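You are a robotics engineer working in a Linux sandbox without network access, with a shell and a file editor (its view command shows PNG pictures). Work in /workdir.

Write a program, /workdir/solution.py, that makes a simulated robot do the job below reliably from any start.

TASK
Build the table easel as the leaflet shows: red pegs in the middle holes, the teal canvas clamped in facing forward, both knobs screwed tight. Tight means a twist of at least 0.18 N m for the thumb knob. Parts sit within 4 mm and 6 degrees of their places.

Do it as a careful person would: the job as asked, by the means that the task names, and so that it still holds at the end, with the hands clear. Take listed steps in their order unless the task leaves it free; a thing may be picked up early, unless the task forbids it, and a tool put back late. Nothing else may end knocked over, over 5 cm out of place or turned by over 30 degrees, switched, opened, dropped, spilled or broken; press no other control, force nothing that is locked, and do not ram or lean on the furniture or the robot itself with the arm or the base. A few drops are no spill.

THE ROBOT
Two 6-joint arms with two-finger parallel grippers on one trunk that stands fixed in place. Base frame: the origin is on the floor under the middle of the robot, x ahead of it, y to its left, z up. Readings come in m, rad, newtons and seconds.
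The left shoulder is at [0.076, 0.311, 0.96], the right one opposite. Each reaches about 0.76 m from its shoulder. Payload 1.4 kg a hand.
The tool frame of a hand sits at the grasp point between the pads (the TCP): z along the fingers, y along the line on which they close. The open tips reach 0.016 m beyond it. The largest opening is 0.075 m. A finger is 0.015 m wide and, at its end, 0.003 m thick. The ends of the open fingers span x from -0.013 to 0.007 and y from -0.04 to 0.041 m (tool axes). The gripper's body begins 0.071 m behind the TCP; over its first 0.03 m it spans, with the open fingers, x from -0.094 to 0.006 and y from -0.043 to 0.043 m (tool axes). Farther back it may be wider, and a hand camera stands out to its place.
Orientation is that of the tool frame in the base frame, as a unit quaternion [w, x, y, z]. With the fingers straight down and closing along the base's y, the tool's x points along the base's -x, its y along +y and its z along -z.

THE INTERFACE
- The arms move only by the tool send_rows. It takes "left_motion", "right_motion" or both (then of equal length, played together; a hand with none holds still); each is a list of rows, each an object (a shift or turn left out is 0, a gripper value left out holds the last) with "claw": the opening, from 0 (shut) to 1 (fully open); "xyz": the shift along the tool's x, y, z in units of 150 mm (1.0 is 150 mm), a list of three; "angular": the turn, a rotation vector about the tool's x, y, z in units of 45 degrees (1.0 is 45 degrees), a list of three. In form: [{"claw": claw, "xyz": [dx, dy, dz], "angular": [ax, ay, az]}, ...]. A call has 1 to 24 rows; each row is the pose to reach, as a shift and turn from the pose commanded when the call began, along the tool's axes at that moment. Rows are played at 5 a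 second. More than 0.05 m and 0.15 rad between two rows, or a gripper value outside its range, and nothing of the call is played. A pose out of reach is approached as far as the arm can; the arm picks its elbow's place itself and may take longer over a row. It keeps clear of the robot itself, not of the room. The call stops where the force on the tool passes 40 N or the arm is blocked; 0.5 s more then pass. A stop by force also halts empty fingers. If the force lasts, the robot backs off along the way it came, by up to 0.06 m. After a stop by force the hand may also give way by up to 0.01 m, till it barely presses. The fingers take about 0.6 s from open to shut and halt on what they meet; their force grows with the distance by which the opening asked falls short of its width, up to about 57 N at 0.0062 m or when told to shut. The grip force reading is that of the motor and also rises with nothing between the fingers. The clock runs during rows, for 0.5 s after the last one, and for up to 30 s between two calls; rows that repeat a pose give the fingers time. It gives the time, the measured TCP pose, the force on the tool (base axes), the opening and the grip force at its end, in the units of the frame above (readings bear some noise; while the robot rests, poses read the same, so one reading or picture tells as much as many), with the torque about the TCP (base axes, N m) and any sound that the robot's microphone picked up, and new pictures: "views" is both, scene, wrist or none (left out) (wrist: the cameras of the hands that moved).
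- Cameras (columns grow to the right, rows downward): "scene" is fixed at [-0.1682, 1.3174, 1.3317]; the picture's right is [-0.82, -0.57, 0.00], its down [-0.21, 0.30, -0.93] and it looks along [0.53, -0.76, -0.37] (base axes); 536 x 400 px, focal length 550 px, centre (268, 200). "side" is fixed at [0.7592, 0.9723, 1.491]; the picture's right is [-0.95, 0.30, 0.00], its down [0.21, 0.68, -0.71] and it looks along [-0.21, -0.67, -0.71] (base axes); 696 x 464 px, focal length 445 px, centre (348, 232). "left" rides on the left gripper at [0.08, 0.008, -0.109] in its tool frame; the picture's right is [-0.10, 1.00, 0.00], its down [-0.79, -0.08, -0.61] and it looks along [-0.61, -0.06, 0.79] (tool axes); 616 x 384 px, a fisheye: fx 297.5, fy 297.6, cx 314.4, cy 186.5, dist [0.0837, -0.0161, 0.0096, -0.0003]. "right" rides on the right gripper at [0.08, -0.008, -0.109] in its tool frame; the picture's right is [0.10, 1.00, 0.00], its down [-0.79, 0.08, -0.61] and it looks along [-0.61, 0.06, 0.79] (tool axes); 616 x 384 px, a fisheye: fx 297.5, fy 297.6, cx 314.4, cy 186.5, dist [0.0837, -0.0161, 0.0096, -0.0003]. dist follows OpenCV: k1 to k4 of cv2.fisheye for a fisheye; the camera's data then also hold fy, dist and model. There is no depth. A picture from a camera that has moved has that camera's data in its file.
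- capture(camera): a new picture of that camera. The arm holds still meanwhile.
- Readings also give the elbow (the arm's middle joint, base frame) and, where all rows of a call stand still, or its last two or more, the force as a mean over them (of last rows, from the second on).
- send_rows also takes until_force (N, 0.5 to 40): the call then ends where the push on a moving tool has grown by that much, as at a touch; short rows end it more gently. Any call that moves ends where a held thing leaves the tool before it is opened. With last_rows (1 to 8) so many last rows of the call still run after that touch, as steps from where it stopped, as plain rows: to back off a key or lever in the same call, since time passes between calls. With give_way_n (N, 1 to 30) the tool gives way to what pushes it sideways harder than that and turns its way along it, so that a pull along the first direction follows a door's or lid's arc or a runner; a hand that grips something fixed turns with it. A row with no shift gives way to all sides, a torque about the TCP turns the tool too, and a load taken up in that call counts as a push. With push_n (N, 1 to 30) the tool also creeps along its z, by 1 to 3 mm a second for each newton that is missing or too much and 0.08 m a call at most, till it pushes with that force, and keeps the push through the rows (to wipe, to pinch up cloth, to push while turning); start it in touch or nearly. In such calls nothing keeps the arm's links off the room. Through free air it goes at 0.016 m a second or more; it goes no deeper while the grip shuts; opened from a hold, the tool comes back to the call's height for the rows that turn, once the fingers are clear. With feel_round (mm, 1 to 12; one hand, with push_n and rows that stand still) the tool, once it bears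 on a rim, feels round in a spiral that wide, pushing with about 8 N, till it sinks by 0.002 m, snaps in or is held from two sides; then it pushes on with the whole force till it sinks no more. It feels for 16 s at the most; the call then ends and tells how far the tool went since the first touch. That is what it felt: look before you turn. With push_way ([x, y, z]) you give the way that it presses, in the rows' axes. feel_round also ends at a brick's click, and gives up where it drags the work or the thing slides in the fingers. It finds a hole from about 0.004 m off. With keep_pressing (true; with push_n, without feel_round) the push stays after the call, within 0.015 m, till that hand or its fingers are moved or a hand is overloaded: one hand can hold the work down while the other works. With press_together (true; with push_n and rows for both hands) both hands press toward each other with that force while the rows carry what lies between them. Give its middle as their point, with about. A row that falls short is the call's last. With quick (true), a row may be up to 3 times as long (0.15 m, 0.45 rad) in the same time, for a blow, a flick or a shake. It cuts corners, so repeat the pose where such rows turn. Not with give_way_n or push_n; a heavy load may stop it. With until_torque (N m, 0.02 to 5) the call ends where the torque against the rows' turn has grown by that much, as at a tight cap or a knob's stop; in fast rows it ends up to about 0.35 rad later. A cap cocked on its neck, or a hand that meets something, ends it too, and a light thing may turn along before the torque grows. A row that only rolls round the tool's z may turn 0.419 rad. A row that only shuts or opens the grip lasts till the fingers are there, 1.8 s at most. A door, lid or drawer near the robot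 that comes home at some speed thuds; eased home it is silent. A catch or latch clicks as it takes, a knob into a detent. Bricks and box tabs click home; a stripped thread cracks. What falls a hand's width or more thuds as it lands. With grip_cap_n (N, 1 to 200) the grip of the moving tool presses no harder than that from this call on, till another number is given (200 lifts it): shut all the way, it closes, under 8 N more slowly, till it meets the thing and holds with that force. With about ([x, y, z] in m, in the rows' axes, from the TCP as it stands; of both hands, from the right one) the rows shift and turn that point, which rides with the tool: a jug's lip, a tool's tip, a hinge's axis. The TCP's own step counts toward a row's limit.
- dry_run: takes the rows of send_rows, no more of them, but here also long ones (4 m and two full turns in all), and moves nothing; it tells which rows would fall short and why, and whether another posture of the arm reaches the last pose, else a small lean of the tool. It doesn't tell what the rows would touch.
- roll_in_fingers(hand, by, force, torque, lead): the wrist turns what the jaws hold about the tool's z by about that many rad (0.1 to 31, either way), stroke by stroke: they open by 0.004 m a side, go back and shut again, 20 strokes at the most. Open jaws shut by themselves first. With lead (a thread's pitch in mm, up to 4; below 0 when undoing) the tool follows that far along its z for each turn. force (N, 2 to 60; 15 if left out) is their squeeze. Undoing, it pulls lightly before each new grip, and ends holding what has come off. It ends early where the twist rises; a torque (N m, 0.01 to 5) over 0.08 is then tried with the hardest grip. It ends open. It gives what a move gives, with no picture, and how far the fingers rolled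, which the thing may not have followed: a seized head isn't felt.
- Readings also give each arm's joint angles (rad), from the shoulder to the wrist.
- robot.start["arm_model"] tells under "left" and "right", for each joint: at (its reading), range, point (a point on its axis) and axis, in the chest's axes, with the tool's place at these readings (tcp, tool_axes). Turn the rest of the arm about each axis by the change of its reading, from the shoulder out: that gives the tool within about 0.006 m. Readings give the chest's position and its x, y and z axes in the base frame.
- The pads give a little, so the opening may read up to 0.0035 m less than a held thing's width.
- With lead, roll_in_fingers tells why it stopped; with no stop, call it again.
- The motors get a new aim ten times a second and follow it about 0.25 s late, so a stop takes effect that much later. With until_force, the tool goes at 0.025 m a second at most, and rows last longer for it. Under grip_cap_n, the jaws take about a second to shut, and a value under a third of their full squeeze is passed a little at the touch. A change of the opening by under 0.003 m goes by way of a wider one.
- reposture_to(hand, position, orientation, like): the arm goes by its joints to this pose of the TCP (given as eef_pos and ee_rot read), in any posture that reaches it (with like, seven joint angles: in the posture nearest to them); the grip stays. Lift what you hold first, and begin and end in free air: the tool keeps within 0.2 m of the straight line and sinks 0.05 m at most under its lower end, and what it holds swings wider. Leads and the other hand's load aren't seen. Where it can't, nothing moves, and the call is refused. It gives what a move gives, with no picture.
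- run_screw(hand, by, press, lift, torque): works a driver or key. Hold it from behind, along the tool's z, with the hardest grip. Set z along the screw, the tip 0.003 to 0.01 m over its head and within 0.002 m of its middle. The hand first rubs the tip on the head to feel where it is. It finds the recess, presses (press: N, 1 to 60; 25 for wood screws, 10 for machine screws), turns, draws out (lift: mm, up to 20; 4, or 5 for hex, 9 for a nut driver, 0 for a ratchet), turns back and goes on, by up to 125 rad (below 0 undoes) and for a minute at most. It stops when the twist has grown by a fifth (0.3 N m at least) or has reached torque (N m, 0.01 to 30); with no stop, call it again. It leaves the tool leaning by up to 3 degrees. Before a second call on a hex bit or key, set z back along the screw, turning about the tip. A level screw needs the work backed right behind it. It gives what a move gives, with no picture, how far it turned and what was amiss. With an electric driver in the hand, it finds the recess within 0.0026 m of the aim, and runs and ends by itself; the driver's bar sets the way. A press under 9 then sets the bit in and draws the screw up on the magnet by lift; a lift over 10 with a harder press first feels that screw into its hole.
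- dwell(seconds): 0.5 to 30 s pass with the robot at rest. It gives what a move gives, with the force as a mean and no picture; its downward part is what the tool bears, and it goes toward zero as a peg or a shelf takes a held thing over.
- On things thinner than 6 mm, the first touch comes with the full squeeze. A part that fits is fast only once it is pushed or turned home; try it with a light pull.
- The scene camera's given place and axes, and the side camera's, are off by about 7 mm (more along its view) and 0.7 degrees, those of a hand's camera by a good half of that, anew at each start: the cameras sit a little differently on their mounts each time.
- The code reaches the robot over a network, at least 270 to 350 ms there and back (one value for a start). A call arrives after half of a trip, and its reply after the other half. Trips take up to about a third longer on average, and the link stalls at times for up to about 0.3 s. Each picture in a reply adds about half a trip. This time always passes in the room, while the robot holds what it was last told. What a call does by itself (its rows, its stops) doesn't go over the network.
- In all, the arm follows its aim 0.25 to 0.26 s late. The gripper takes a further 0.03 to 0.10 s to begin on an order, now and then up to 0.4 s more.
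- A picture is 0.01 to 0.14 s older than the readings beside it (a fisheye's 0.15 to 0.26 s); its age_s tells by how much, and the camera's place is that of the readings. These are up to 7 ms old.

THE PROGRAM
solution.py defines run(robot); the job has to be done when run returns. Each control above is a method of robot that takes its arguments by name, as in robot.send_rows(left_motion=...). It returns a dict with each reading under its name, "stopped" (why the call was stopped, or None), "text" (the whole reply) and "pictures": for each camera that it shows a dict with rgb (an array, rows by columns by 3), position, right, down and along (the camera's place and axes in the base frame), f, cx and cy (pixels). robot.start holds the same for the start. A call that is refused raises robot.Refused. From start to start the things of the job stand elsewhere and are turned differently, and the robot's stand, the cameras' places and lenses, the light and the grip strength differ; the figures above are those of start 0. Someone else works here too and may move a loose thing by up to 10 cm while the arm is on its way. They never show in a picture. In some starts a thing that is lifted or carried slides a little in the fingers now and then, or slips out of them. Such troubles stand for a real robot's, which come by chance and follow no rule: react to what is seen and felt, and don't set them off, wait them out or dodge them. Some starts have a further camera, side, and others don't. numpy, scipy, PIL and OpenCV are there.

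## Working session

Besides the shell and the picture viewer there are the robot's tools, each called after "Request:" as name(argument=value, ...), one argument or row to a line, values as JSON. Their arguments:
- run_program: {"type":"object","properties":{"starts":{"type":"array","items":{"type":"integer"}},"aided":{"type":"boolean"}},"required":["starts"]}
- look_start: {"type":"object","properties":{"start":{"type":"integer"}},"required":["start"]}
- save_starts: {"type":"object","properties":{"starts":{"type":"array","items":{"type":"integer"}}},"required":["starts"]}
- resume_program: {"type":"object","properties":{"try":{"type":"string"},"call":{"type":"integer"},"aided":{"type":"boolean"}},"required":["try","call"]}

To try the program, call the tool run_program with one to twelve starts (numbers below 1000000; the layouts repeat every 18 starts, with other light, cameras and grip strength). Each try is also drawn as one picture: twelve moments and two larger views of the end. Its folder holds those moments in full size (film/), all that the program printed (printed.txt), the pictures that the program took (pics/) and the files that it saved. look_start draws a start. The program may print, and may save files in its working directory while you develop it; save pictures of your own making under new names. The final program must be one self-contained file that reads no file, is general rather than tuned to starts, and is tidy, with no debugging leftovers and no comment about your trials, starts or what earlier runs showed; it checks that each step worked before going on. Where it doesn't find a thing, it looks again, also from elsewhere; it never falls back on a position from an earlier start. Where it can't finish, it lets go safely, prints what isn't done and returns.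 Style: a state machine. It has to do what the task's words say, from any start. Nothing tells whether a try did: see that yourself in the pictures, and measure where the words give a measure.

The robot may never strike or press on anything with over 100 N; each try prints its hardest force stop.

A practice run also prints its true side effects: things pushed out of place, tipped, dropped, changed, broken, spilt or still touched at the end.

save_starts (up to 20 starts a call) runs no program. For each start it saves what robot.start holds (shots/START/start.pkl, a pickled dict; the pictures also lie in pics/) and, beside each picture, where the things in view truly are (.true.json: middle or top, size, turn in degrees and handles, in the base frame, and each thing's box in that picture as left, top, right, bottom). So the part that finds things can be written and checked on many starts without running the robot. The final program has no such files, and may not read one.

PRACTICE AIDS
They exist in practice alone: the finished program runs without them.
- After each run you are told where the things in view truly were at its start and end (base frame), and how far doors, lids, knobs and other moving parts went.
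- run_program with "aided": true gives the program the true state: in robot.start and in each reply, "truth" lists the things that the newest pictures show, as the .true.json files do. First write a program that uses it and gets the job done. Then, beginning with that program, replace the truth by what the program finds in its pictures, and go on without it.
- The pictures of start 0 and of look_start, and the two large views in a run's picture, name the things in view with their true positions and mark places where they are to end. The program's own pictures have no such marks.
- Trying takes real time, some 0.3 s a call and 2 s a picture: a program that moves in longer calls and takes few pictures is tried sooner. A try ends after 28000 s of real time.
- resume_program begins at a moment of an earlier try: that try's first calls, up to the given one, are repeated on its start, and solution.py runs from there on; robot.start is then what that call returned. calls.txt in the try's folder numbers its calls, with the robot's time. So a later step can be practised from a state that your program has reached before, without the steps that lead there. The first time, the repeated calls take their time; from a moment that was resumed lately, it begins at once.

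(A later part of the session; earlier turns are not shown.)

View /workdir/tmp/a.png

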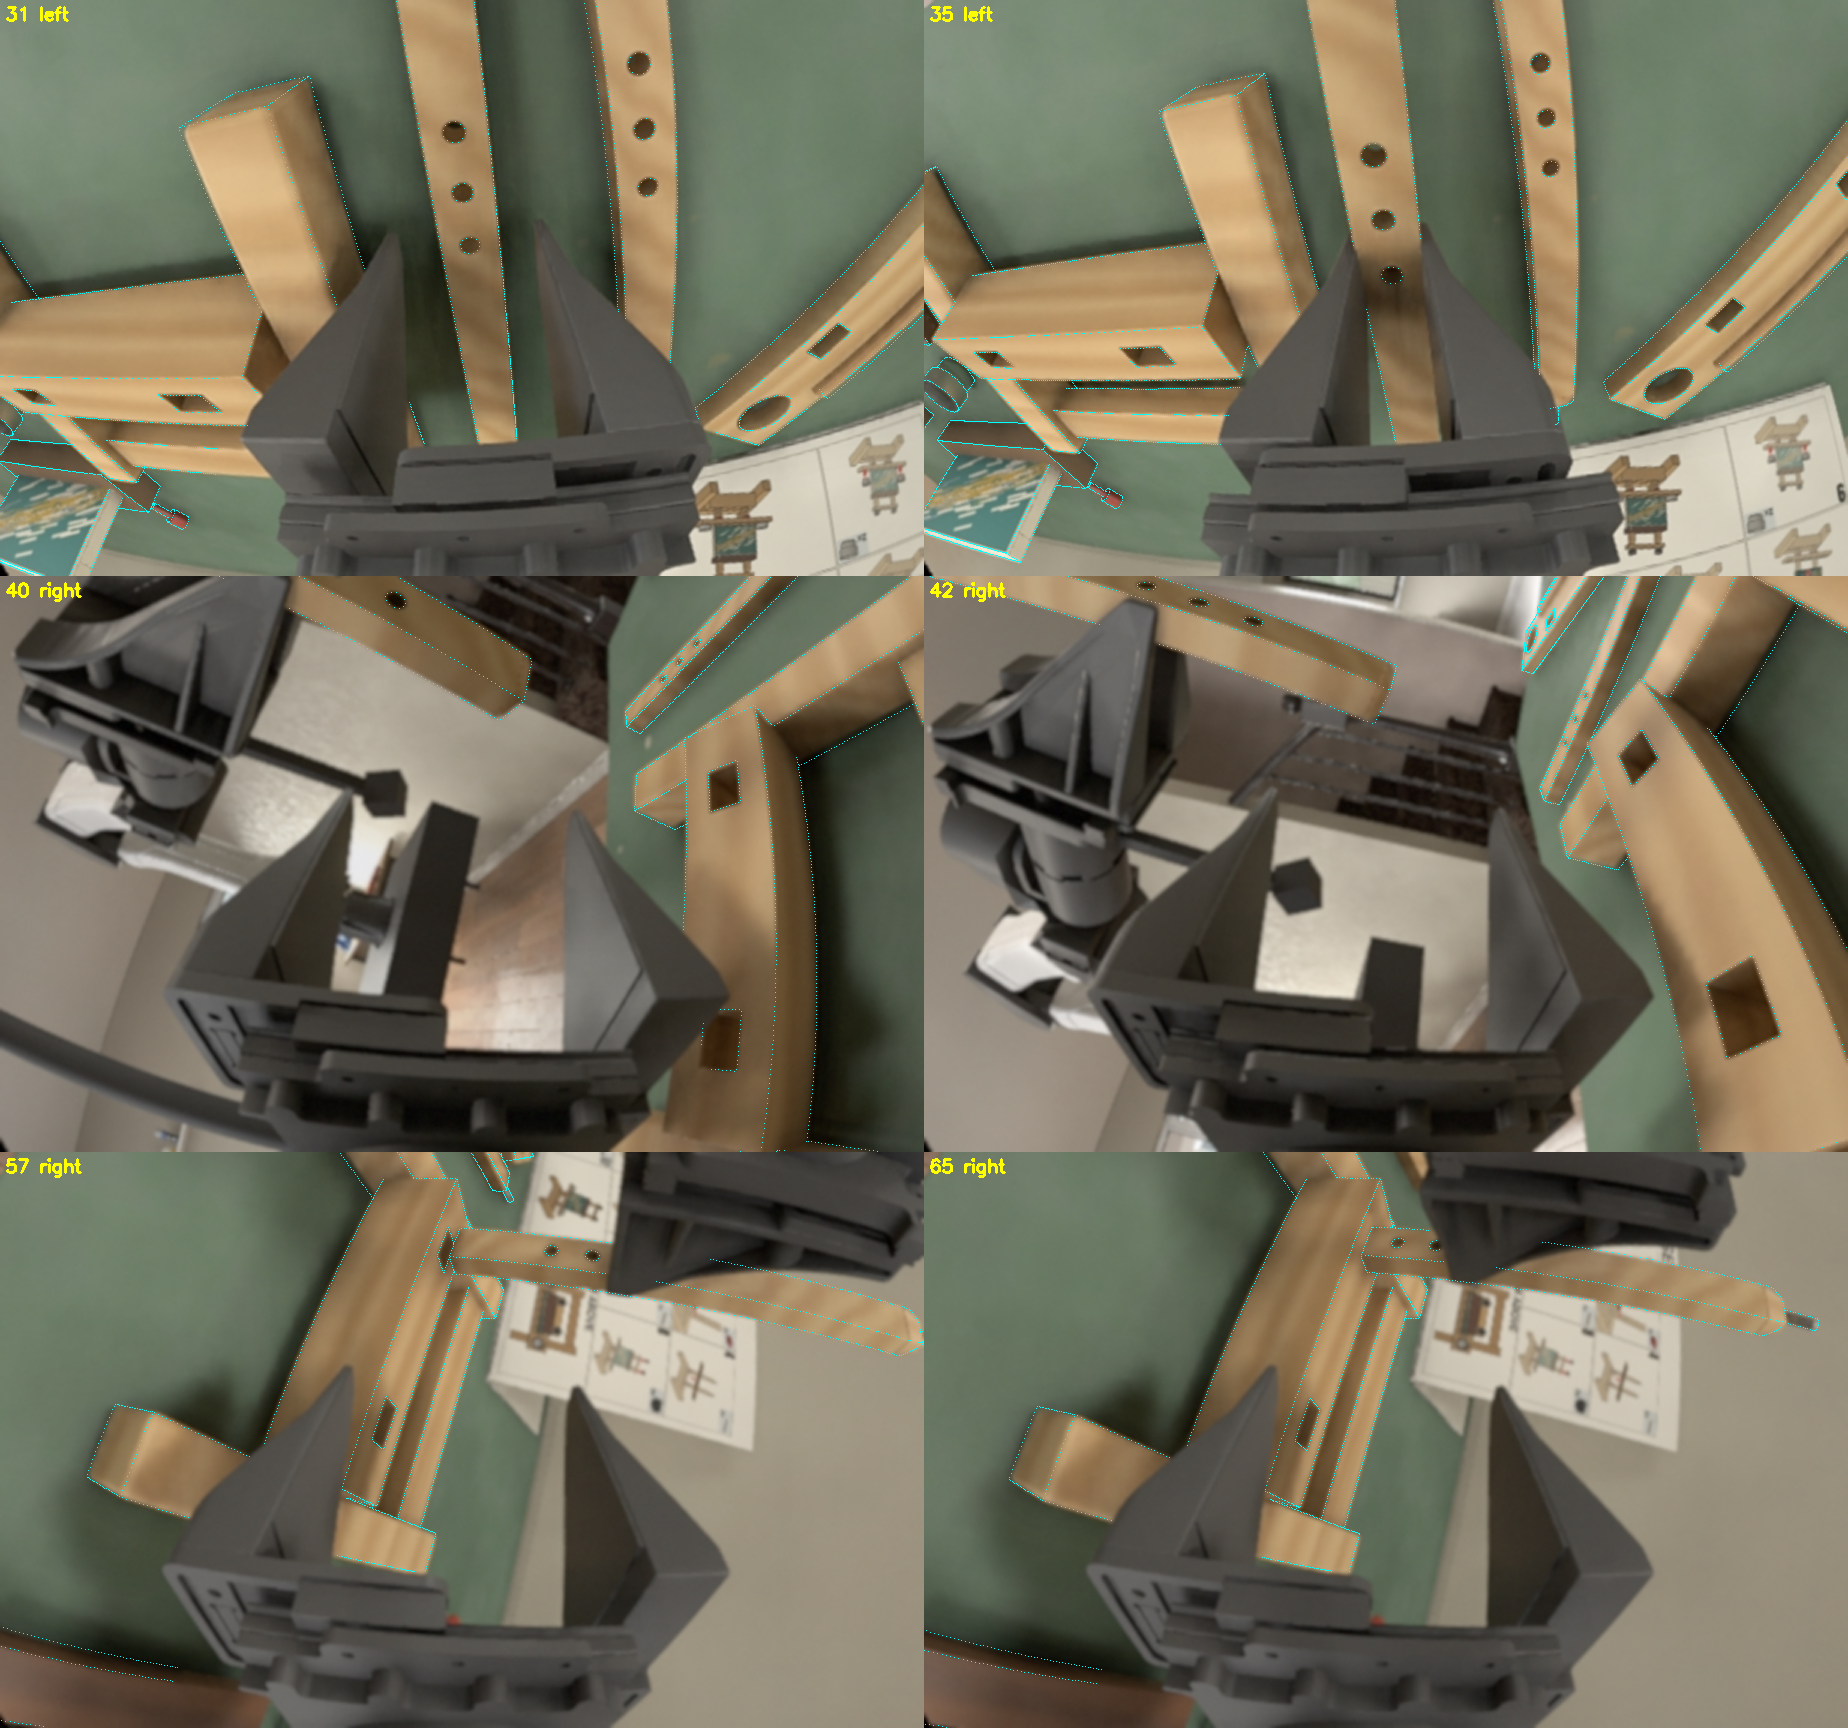

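```bash
cd /workdir; ls; ls src exp runs; wc -l src/*.py exp/*.py; cat src/a_geom.py
```

```text
build.py
bundle.py
cad.py
cadp.py
dev.py
exp
kin0.py
lg.py
pics
runs
shots
solution.py
src
start0
t1.py
t2.py
t3.py
t4.py
t5.py
t6.py
t7.py
t8.py
tmp
truth.py
view.py
exp:
common.py
dev.py
e1.py
e2.py
e3.py
e4.py
e5.py
e6.py
logger.py

runs:
002_start0
003_start0
004_start4
005_start0
005_start18
005_start36
006_start4
007_start1
008_start0

src:
a_geom.py
b_shapes.py
c_parts.py
d_vision.py
e_belief.py
f_motion.py
g_survey.py
  159 src/a_geom.py
  154 src/b_shapes.py
   70 src/c_parts.py
  201 src/d_vision.py
  236 src/e_belief.py
  263 src/f_motion.py
   61 src/g_survey.py
   49 exp/common.py
   40 exp/dev.py
   70 exp/e1.py
   19 exp/e2.py
   16 exp/e3.py
   15 exp/e4.py
   31 exp/e5.py
   55 exp/e6.py
   21 exp/logger.py
 1460 total
import functools

import cv2
import numpy as np
from scipy import ndimage
from scipy.optimize import least_squares
from scipy.spatial.transform import Rotation

# ---------------------------------------------------------------- rigid motions

EX, EY, EZ = np.eye(3)
rad = np.radians


def vec(*values):
    return np.array(values, float)


def unit(v):
    return np.asarray(v, float) / (np.linalg.norm(v) + 1e-12)


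def norm(v):
    return float(np.linalg.norm(v))


def wrap(angle):
    return (angle + np.pi) % (2 * np.pi) - np.pi


def rotation(vector):
    return cv2.Rodrigues(np.array(vector, float))[0]


def rotvec(R):
    return Rotation.from_matrix(R[:3, :3]).as_rotvec()


def pose(R=None, p=None):
    T = np.eye(4)
    if R is not None:
        T[:3, :3] = R
    if p is not None:
        T[:3, 3] = p
    return T


def shift(x, y, z):
    return pose(p=(x, y, z))


def turn(axis, angle):
    return pose(rotation(unit(axis) * angle))


def inv(T):
    return pose(T[:3, :3].T, -T[:3, :3].T @ T[:3, 3])


def apply(T, points):
    return np.asarray(points, float) @ T[:3, :3].T + T[:3, 3]


def moved(T, offset):
    """The pose T, shifted along the base's axes."""
    return pose(T[:3, :3], T[:3, 3] + offset)


def flat(x, y, z, yaw):
    return shift(x, y, z) @ turn(EZ, yaw)


def yaw_of(T):
    return float(np.arctan2(T[1, 0], T[0, 0]))


def frame(p, z, y):
    """A pose at p with the given z axis and its y axis as near to y as can be."""
    z = unit(z)
    x = unit(np.cross(y, z))
    return pose(np.column_stack([x, np.cross(z, x), z]), p)


def apart(A, B):
    """Distance and angle between two poses."""
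    return norm(A[:3, 3] - B[:3, 3]), norm(rotvec(A[:3, :3].T @ B[:3, :3]))


def blend(A, B, s):
    R = A[:3, :3] @ rotation(rotvec(A[:3, :3].T @ B[:3, :3]) * s)
    return pose(R, A[:3, 3] + s * (B[:3, 3] - A[:3, 3]))


# ---------------------------------------------------------------- the arms' kinematics

HANDS = ("left", "right")
SIDE = {"left": 1.0, "right": -1.0}
SHOULDER_Z, UPPER_ARM, FOREARM, WRIST_LINK = 0.96, 0.264, (0.245, 0.06), 0.074
WRIST_IN_TOOL = vec(-0.044, 0.0, -0.1663)
JOINT_LOW = vec(-2.58, -1.535, 0.30, -1.535, -1.535, -2.059)
JOINT_HIGH = vec(2.58, 2.059, 3.054, 1.535, 1.535, 2.059)
TOOL_DOWN = np.diag([-1.0, 1.0, -1.0])


def arm_base(hand):
    return vec(0.06, 0.3 * SIDE[hand], SHOULDER_Z)


def axis_turns(axis, angles):
    """Rotation matrices about the x, y or z axis (0, 1, 2) for an array of angles."""
    R = np.zeros(np.shape(angles) + (3, 3))
    i, j = (axis + 1) % 3, (axis + 2) % 3
    R[..., axis, axis] = 1
    R[..., i, i] = R[..., j, j] = np.cos(angles)
    R[..., j, i], R[..., i, j] = np.sin(angles), -np.sin(angles)
    return R


def forward(hand, q, links=False):
    """The tool's pose at these joint angles (one set or many); with links, also the joints'
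    places and axes."""
    steps = ((0, 0, 0), (0.02, 0, 0), (0, 0, UPPER_ARM), (FOREARM[0], 0, FOREARM[1]),
             (0, 0, -WRIST_LINK), (0, 0, 0))
    angles = q - vec(0, 0, np.pi / 2, np.pi / 2, 0, 0)
    R, p, places, ways = axis_turns(2, 0 * angles[..., 0]), arm_base(hand), [], []
    for k, (axis, step) in enumerate(zip((2, 1, 1, 1, 0, 2), steps)):
        p = p + R @ step
        places.append(p)
        ways.append(R[..., axis])
        R = R @ axis_turns(axis, angles[..., k])
    T = np.zeros(R.shape[:-2] + (4, 4))
    T[..., :3, :3] = R @ TOOL_DOWN
    T[..., :3, 3], T[..., 3, 3] = p - T[..., :3, :3] @ WRIST_IN_TOOL, 1
    return (T, np.stack(places, -2), np.stack(ways, -2)) if links else T


def inverse(hand, T):
    """Joint angles for a tool pose (one or many), and how far the elbow is from stretched
    (below 0: out of reach)."""
    x, y, z = np.moveaxis(T[..., :3, :3] @ WRIST_IN_TOOL + T[..., :3, 3] - arm_base(hand), -1, 0)
    q0 = np.arctan2(y, x)
    M = axis_turns(2, -q0) @ T[..., :3, :3] @ TOOL_DOWN
    pitch = np.arctan2(M[..., 0, 2], M[..., 2, 2])
    q4 = -np.arcsin(np.clip(M[..., 1, 2], -1, 1))
    q5 = np.arctan2(M[..., 1, 0], M[..., 1, 1])
    r = np.hypot(x, y) - 0.02 + WRIST_LINK * np.sin(pitch)
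    h = z + WRIST_LINK * np.cos(pitch)
    fore, kink = np.hypot(*FOREARM), np.arctan2(FOREARM[1], FOREARM[0])
    cos_bend = (r * r + h * h - UPPER_ARM ** 2 - fore ** 2) / (2 * UPPER_ARM * fore)
    bend = np.arccos(np.clip(cos_bend, -1, 1))
    q1 = np.arctan2(r, h) - np.arctan2(fore * np.sin(bend), UPPER_ARM + fore * np.cos(bend))
    q2 = bend + kink
    q = np.stack([q0, q1, q2, wrap(pitch - q1 - q2 + np.pi), q4, q5], -1)
    return q, bend - np.maximum(cos_bend - 1, 0)


def joint_room(q):
    """How far the joints keep from their limits."""
    return np.minimum(q - JOINT_LOW, JOINT_HIGH - q).min(-1)
```

```bash
cd /workdir; cat src/b_shapes.py src/c_parts.py
```

```text
from a_geom import *
from scipy.spatial import ConvexHull

# ---------------------------------------------------------------- shapes: convex solids and their edges

EDGE_STEP = 0.0015


class Solid:
    """A convex solid given by its corners."""

    def __init__(self, corners):
        self.corners = np.array(corners, float)
        hull = ConvexHull(self.corners)
        _, first, face = np.unique(np.round(hull.equations, 5) + 0.0, axis=0,
                                   return_index=True, return_inverse=True)
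        self.planes, face = hull.equations[first], face.ravel()
        self.middle = self.corners.mean(0)
        self.radius = np.linalg.norm(self.corners - self.middle, axis=1).max()
        self.edges = []
        for i, (simplex, neighbours) in enumerate(zip(hull.simplices, hull.neighbors)):
            for k, j in enumerate(neighbours):
                if j > i and face[i] != face[j]:
                    a, b = self.corners[np.delete(simplex, k)]
                    self.edges.append((a, b, self.planes[face[i], :3], self.planes[face[j], :3]))

    def depth(self, points):
        """About how far the points lie outside (below 0: inside)."""
        return (points @ self.planes[:, :3].T + self.planes[:, 3]).max(-1)

    def hides(self, eye, points, grown):
        """Which points this solid, grown by so much, hides from the eye."""
        rays = points - eye
        length = np.linalg.norm(rays, axis=1)
        toward = self.middle - eye
        along = np.clip(rays @ toward / length, 0, length)
        near = np.flatnonzero(toward @ toward - 2 * along * (rays @ toward / length) + along ** 2
                              < (self.radius + 2 * abs(grown)) ** 2)
        hidden = np.zeros(len(points), bool)
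        if len(near):
            start = self.planes[:, :3] @ eye + self.planes[:, 3] - grown
            slope = rays[near] @ self.planes[:, :3].T
            slope[np.abs(slope) < 1e-12] = 1e-12
            t = -start / slope
            enter = np.where(slope < 0, t, 0.0).max(1)
            hidden[near] = enter < np.minimum(np.where(slope > 0, t, 1.0).min(1), 1.0)
        return hidden


def box(x0, x1, y0, y1, z0, z1):
    return np.array([(x, y, z) for x in (x0, x1) for y in (y0, y1) for z in (z0, z1)], float)


def slab(width, depth, z0, z1, x=0.0, y=0.0):
    return box(x - width / 2, x + width / 2, y - depth / 2, y + depth / 2, z0, z1)


def circle(radius, z, x=0.0, y=0.0, sides=20):
    a = np.arange(sides) * 2 * np.pi / sides
    radius = radius * 2 / (1 + np.cos(np.pi / sides))
    return np.column_stack([x + radius * np.cos(a), y + radius * np.sin(a), np.full(sides, z)])


def turned(*profile):
    """A solid of revolution about z from (radius, z) pairs."""
    return np.vstack([circle(r, z) for r, z in profile])


def oblong(width, depth, z, x=0.0, y=0.0):
    return np.array([(x + a * width / 2, y + b * depth / 2, z)
                     for a, b in ((-1, -1), (1, -1), (1, 1), (-1, 1))])


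class Shape:
    """Convex solids with edges rounded by the bevel, plus the rims of holes as (outline, normal
    of the face that they lie in).
    """

    def __init__(self, solids, rims=(), crease=rad(25), bevel=0.0):
        self.bevel, self.rims = bevel, rims
        self.solids = [Solid(corners) for corners in solids]
        self.corners = np.vstack([s.corners for s in self.solids])
        self.middle = (self.corners.min(0) + self.corners.max(0)) / 2
        self.radius = np.linalg.norm(self.corners - self.middle, axis=1).max()
        lines = [(a, b, n1, n2, n1 @ n2 < np.cos(crease), False)
                 for s in self.solids for a, b, n1, n2 in s.edges]
        for outline, normal in rims:
            lines += [(a, b, normal, unit(outline.mean(0) - (a + b) / 2), True, True)
                      for a, b in zip(outline, np.roll(outline, -1, 0))]
        rows = []
        for a, b, n1, n2, sharp, rim in lines:
            n = max(1, int(round(norm(b - a) / EDGE_STEP)))
            for s in (np.arange(n) + 0.5) / n:
                rows.append(np.r_[a + s * (b - a), unit(b - a), n1, n2, sharp, rim, norm(b - a) / n])
        rows = np.array(rows)
        self.outer = np.ones(len(rows), bool)
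        for face, other in ((rows[:, 6:9], rows[:, 9:12]), (rows[:, 9:12], rows[:, 6:9])):
            inward = face * (face * other).sum(1, keepdims=True) - other
            inward /= np.linalg.norm(inward, axis=1, keepdims=True) + 1e-9
            self.outer &= self.depth(rows[:, 0:3] + 2e-5 * face + 3e-4 * inward) > 0
        self.outer |= rows[:, 13] > 0
        rows = rows[self.outer]
        self.points, self.tangents = rows[:, 0:3], rows[:, 3:6]
        self.normals = rows[:, 6:9], rows[:, 9:12]
        self.sharp, self.rim, self.spacing = rows[:, 12] > 0, rows[:, 13] > 0, rows[:, 14]
        self.lots = np.arange(len(rows)) * 0.6180339887 % 1.0
        self.probes = np.vstack([self.corners, self.points[~self.rim][::3]])
        self.half = self.corners.max(0) - self.middle

    def depth(self, points):
        return np.min([s.depth(points) for s in self.solids], axis=0)

    def gap(self, points, most):
        """How far the points lie outside the shape, up to most."""
        gaps = np.full(points.shape[:-1], most)
        near = (np.abs(points - self.middle) < self.half + most).all(-1)
        if near.any():
            gaps[near] = np.minimum(self.depth(points[near]), most)
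        return gaps

    def hides(self, eye, points, grown=0.0):
        hidden = np.zeros(len(points), bool)
        for solid in self.solids:
            hidden |= solid.hides(eye, points, grown)
        return hidden

    def edges_seen_from(self, eye):
        """The edge samples that face the eye: their numbers, where they appear, the way out of
        the solid there, and whether they lie on its contour."""
        first, second = self.normals
        a, b = (((eye - self.points) * n).sum(1, keepdims=True) for n in self.normals)
        contour = ((a > 0) != (b > 0))[:, 0] & ~self.rim
        k = np.flatnonzero(contour | self.sharp & (a > 0)[:, 0])
        first, second, a, b = first[k], second[k], a[k], b[k]
        outward = np.where(((a > 0) != (b > 0)), first * np.abs(b) + second * np.abs(a), first + second)
        outward /= np.linalg.norm(outward, axis=1, keepdims=True)
        corner = (first + second) / np.maximum(1 + (first * second).sum(1, keepdims=True), 0.5)
        points = self.points[k] + self.bevel * (outward - corner) * ~self.rim[k, None]
        return k, points, np.where(self.rim[k, None], second, outward), contour[k]


def shape_gap(moving, poses, still, T, most):
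    """The gap, up to most, between a shape at each of many poses and another shape at T."""
    gaps = np.full(len(poses), most)
    poses = inv(T) @ poses
    R, p = poses[:, :3, :3], poses[:, :3, 3]
    offset = R @ moving.middle + p - still.middle
    near = (np.abs(offset) < still.half + np.abs(R) @ moving.half + most).all(1)
    near &= (np.abs(offset[:, None] @ R)[:, 0] < moving.half + still.half @ np.abs(R) + most).all(1)
    if near.any():
        R, p = R[near], p[near, None]
        gaps[near] = np.minimum(still.gap(moving.probes @ R.transpose(0, 2, 1) + p, most).min(1),
                                moving.gap((still.probes - p) @ R, most).min(1))
    return gaps
from b_shapes import *

# ---------------------------------------------------------------- the parts, in metres

TABLE_Z = 0.74
LEAN = rad(12)
POST_X = 0.05
POST_LENGTH, STUD_END, MIDDLE_HOLE = 0.246, 0.267, 0.070
MORTISE_DEPTH = 0.030
CUP_X = 0.106

# The top of the foot's cross bar, with z along the uprights and y to the back.
BAR = shift(0, -0.0132, 0.0548) @ turn(EX, -LEAN)
ON_SIDE = turn(EX, np.pi / 2)
BOTH = (-1, 1)

SHAPES = {
    "foot": Shape(
        [slab(0.028, 0.205, 0, 0.034, x=s * 0.099) for s in BOTH]
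        + [slab(0.174, 0.030, 0.007, 0.027, y=0.0776), apply(BAR, slab(0.170, 0.038, -0.044, 0))],
        [(apply(BAR, oblong(0.0204, 0.0144, 0, s * POST_X)), BAR[:3, 2]) for s in BOTH]),
    "upright": Shape(
        [slab(0.020, 0.014, 0, 0.239),
         np.vstack([oblong(0.020, 0.014, 0.239), oblong(0.013, 0.008, POST_LENGTH)]),
         turned((0.003, POST_LENGTH), (0.003, STUD_END))],
        [(apply(shift(0, 0, MIDDLE_HOLE + k * 0.02) @ ON_SIDE, circle(0.0033, s * 0.007, sides=12)),
          -s * EY) for s in BOTH for k in (-1, 0, 1)]),
    "peg": Shape([turned((0.007, 0), (0.007, 0.016)), turned((0.003, -0.02), (0.003, 0))]),
    "ledge": Shape(
        [slab(0.262, 0.058, 0, 0.014), slab(0.152, 0.005, 0.014, 0.020, y=-0.020)],
        [(oblong(0.0213, 0.015, 0.014, s * POST_X, 0.014), EZ) for s in BOTH]
        + [(circle(0.0165, 0.014, s * CUP_X, -0.001, 32), EZ) for s in BOTH]),
    "canvas": Shape([slab(0.152, 0.016, 0, 0.102)]),
    "clamp": Shape(
        [slab(0.140, 0.048, 0.004, 0.017), slab(0.140, 0.005, 0, 0.004, y=-0.0215)],
        [(oblong(0.021, 0.015, 0.017, s * POST_X, 0.009), EZ) for s in BOTH]),
    "rail": Shape([slab(0.140, 0.022, 0, 0.012)],
                  [(circle(0.0036, 0.012, s * POST_X, 0, 12), EZ) for s in BOTH]),
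    "knob": Shape([turned((0.014, 0), (0.014, 0.020))]),
    "cup": Shape([turned((0.016, 0), (0.016, 0.014)), turned((0.019, 0.014), (0.019, 0.028))]),
    "peg block": Shape([slab(0.084, 0.032, 0, 0.026)]),
    "canvas block": Shape([slab(0.176, 0.060, 0, 0.026)]),
}

# A finger by its cross-sections: level along the tool's z, thickness, back edge.
FINGER_LEVELS = ((0.0154, 0.0024, -0.0067), (-0.0117, 0.0073, -0.0266),
                 (-0.0494, 0.023, -0.075), (-0.062, 0.0231, -0.090))
FINGER_FRONT, FULL_OPENING = 0.006, 0.0749


def finger_shape(side):
    a, b, c, d = (np.array([(FINGER_FRONT, 0, z), (FINGER_FRONT, side * thick, z), (back, 0, z),
                            (back, side * 0.002, z)]) for z, thick, back in FINGER_LEVELS)
    return Shape([np.vstack([a, b]), np.vstack([b, c, d])], crease=np.pi)


FINGERS = {side: finger_shape(side) for side in BOTH}
PALM = Shape([box(-0.094, 0.007, -0.048, 0.048, -0.105, -0.063),
              turned((0.033, -0.20), (0.033, -0.105))[::2] + vec(-0.044, 0, 0)])
CAMERA = Shape([np.vstack([box(0.073, 0.087, -0.024, 0.024, -0.128, -0.091),
                           box(0.062, 0.098, -0.024, 0.024, -0.116, -0.103)]),
                box(0.0, 0.07, -0.014, 0.014, -0.122, -0.102)])
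TRUNK = Shape([box(-0.12, 0.13, -0.40, 0.40, 0.80, 0.94)])


@functools.cache
def jaws(opening):
    """Both fingers as one shape, at an opening in whole millimetres."""
    return Shape([solid.corners + s * opening / 2000 * EY
                  for s in BOTH for solid in FINGERS[s].solids], crease=np.pi)
```

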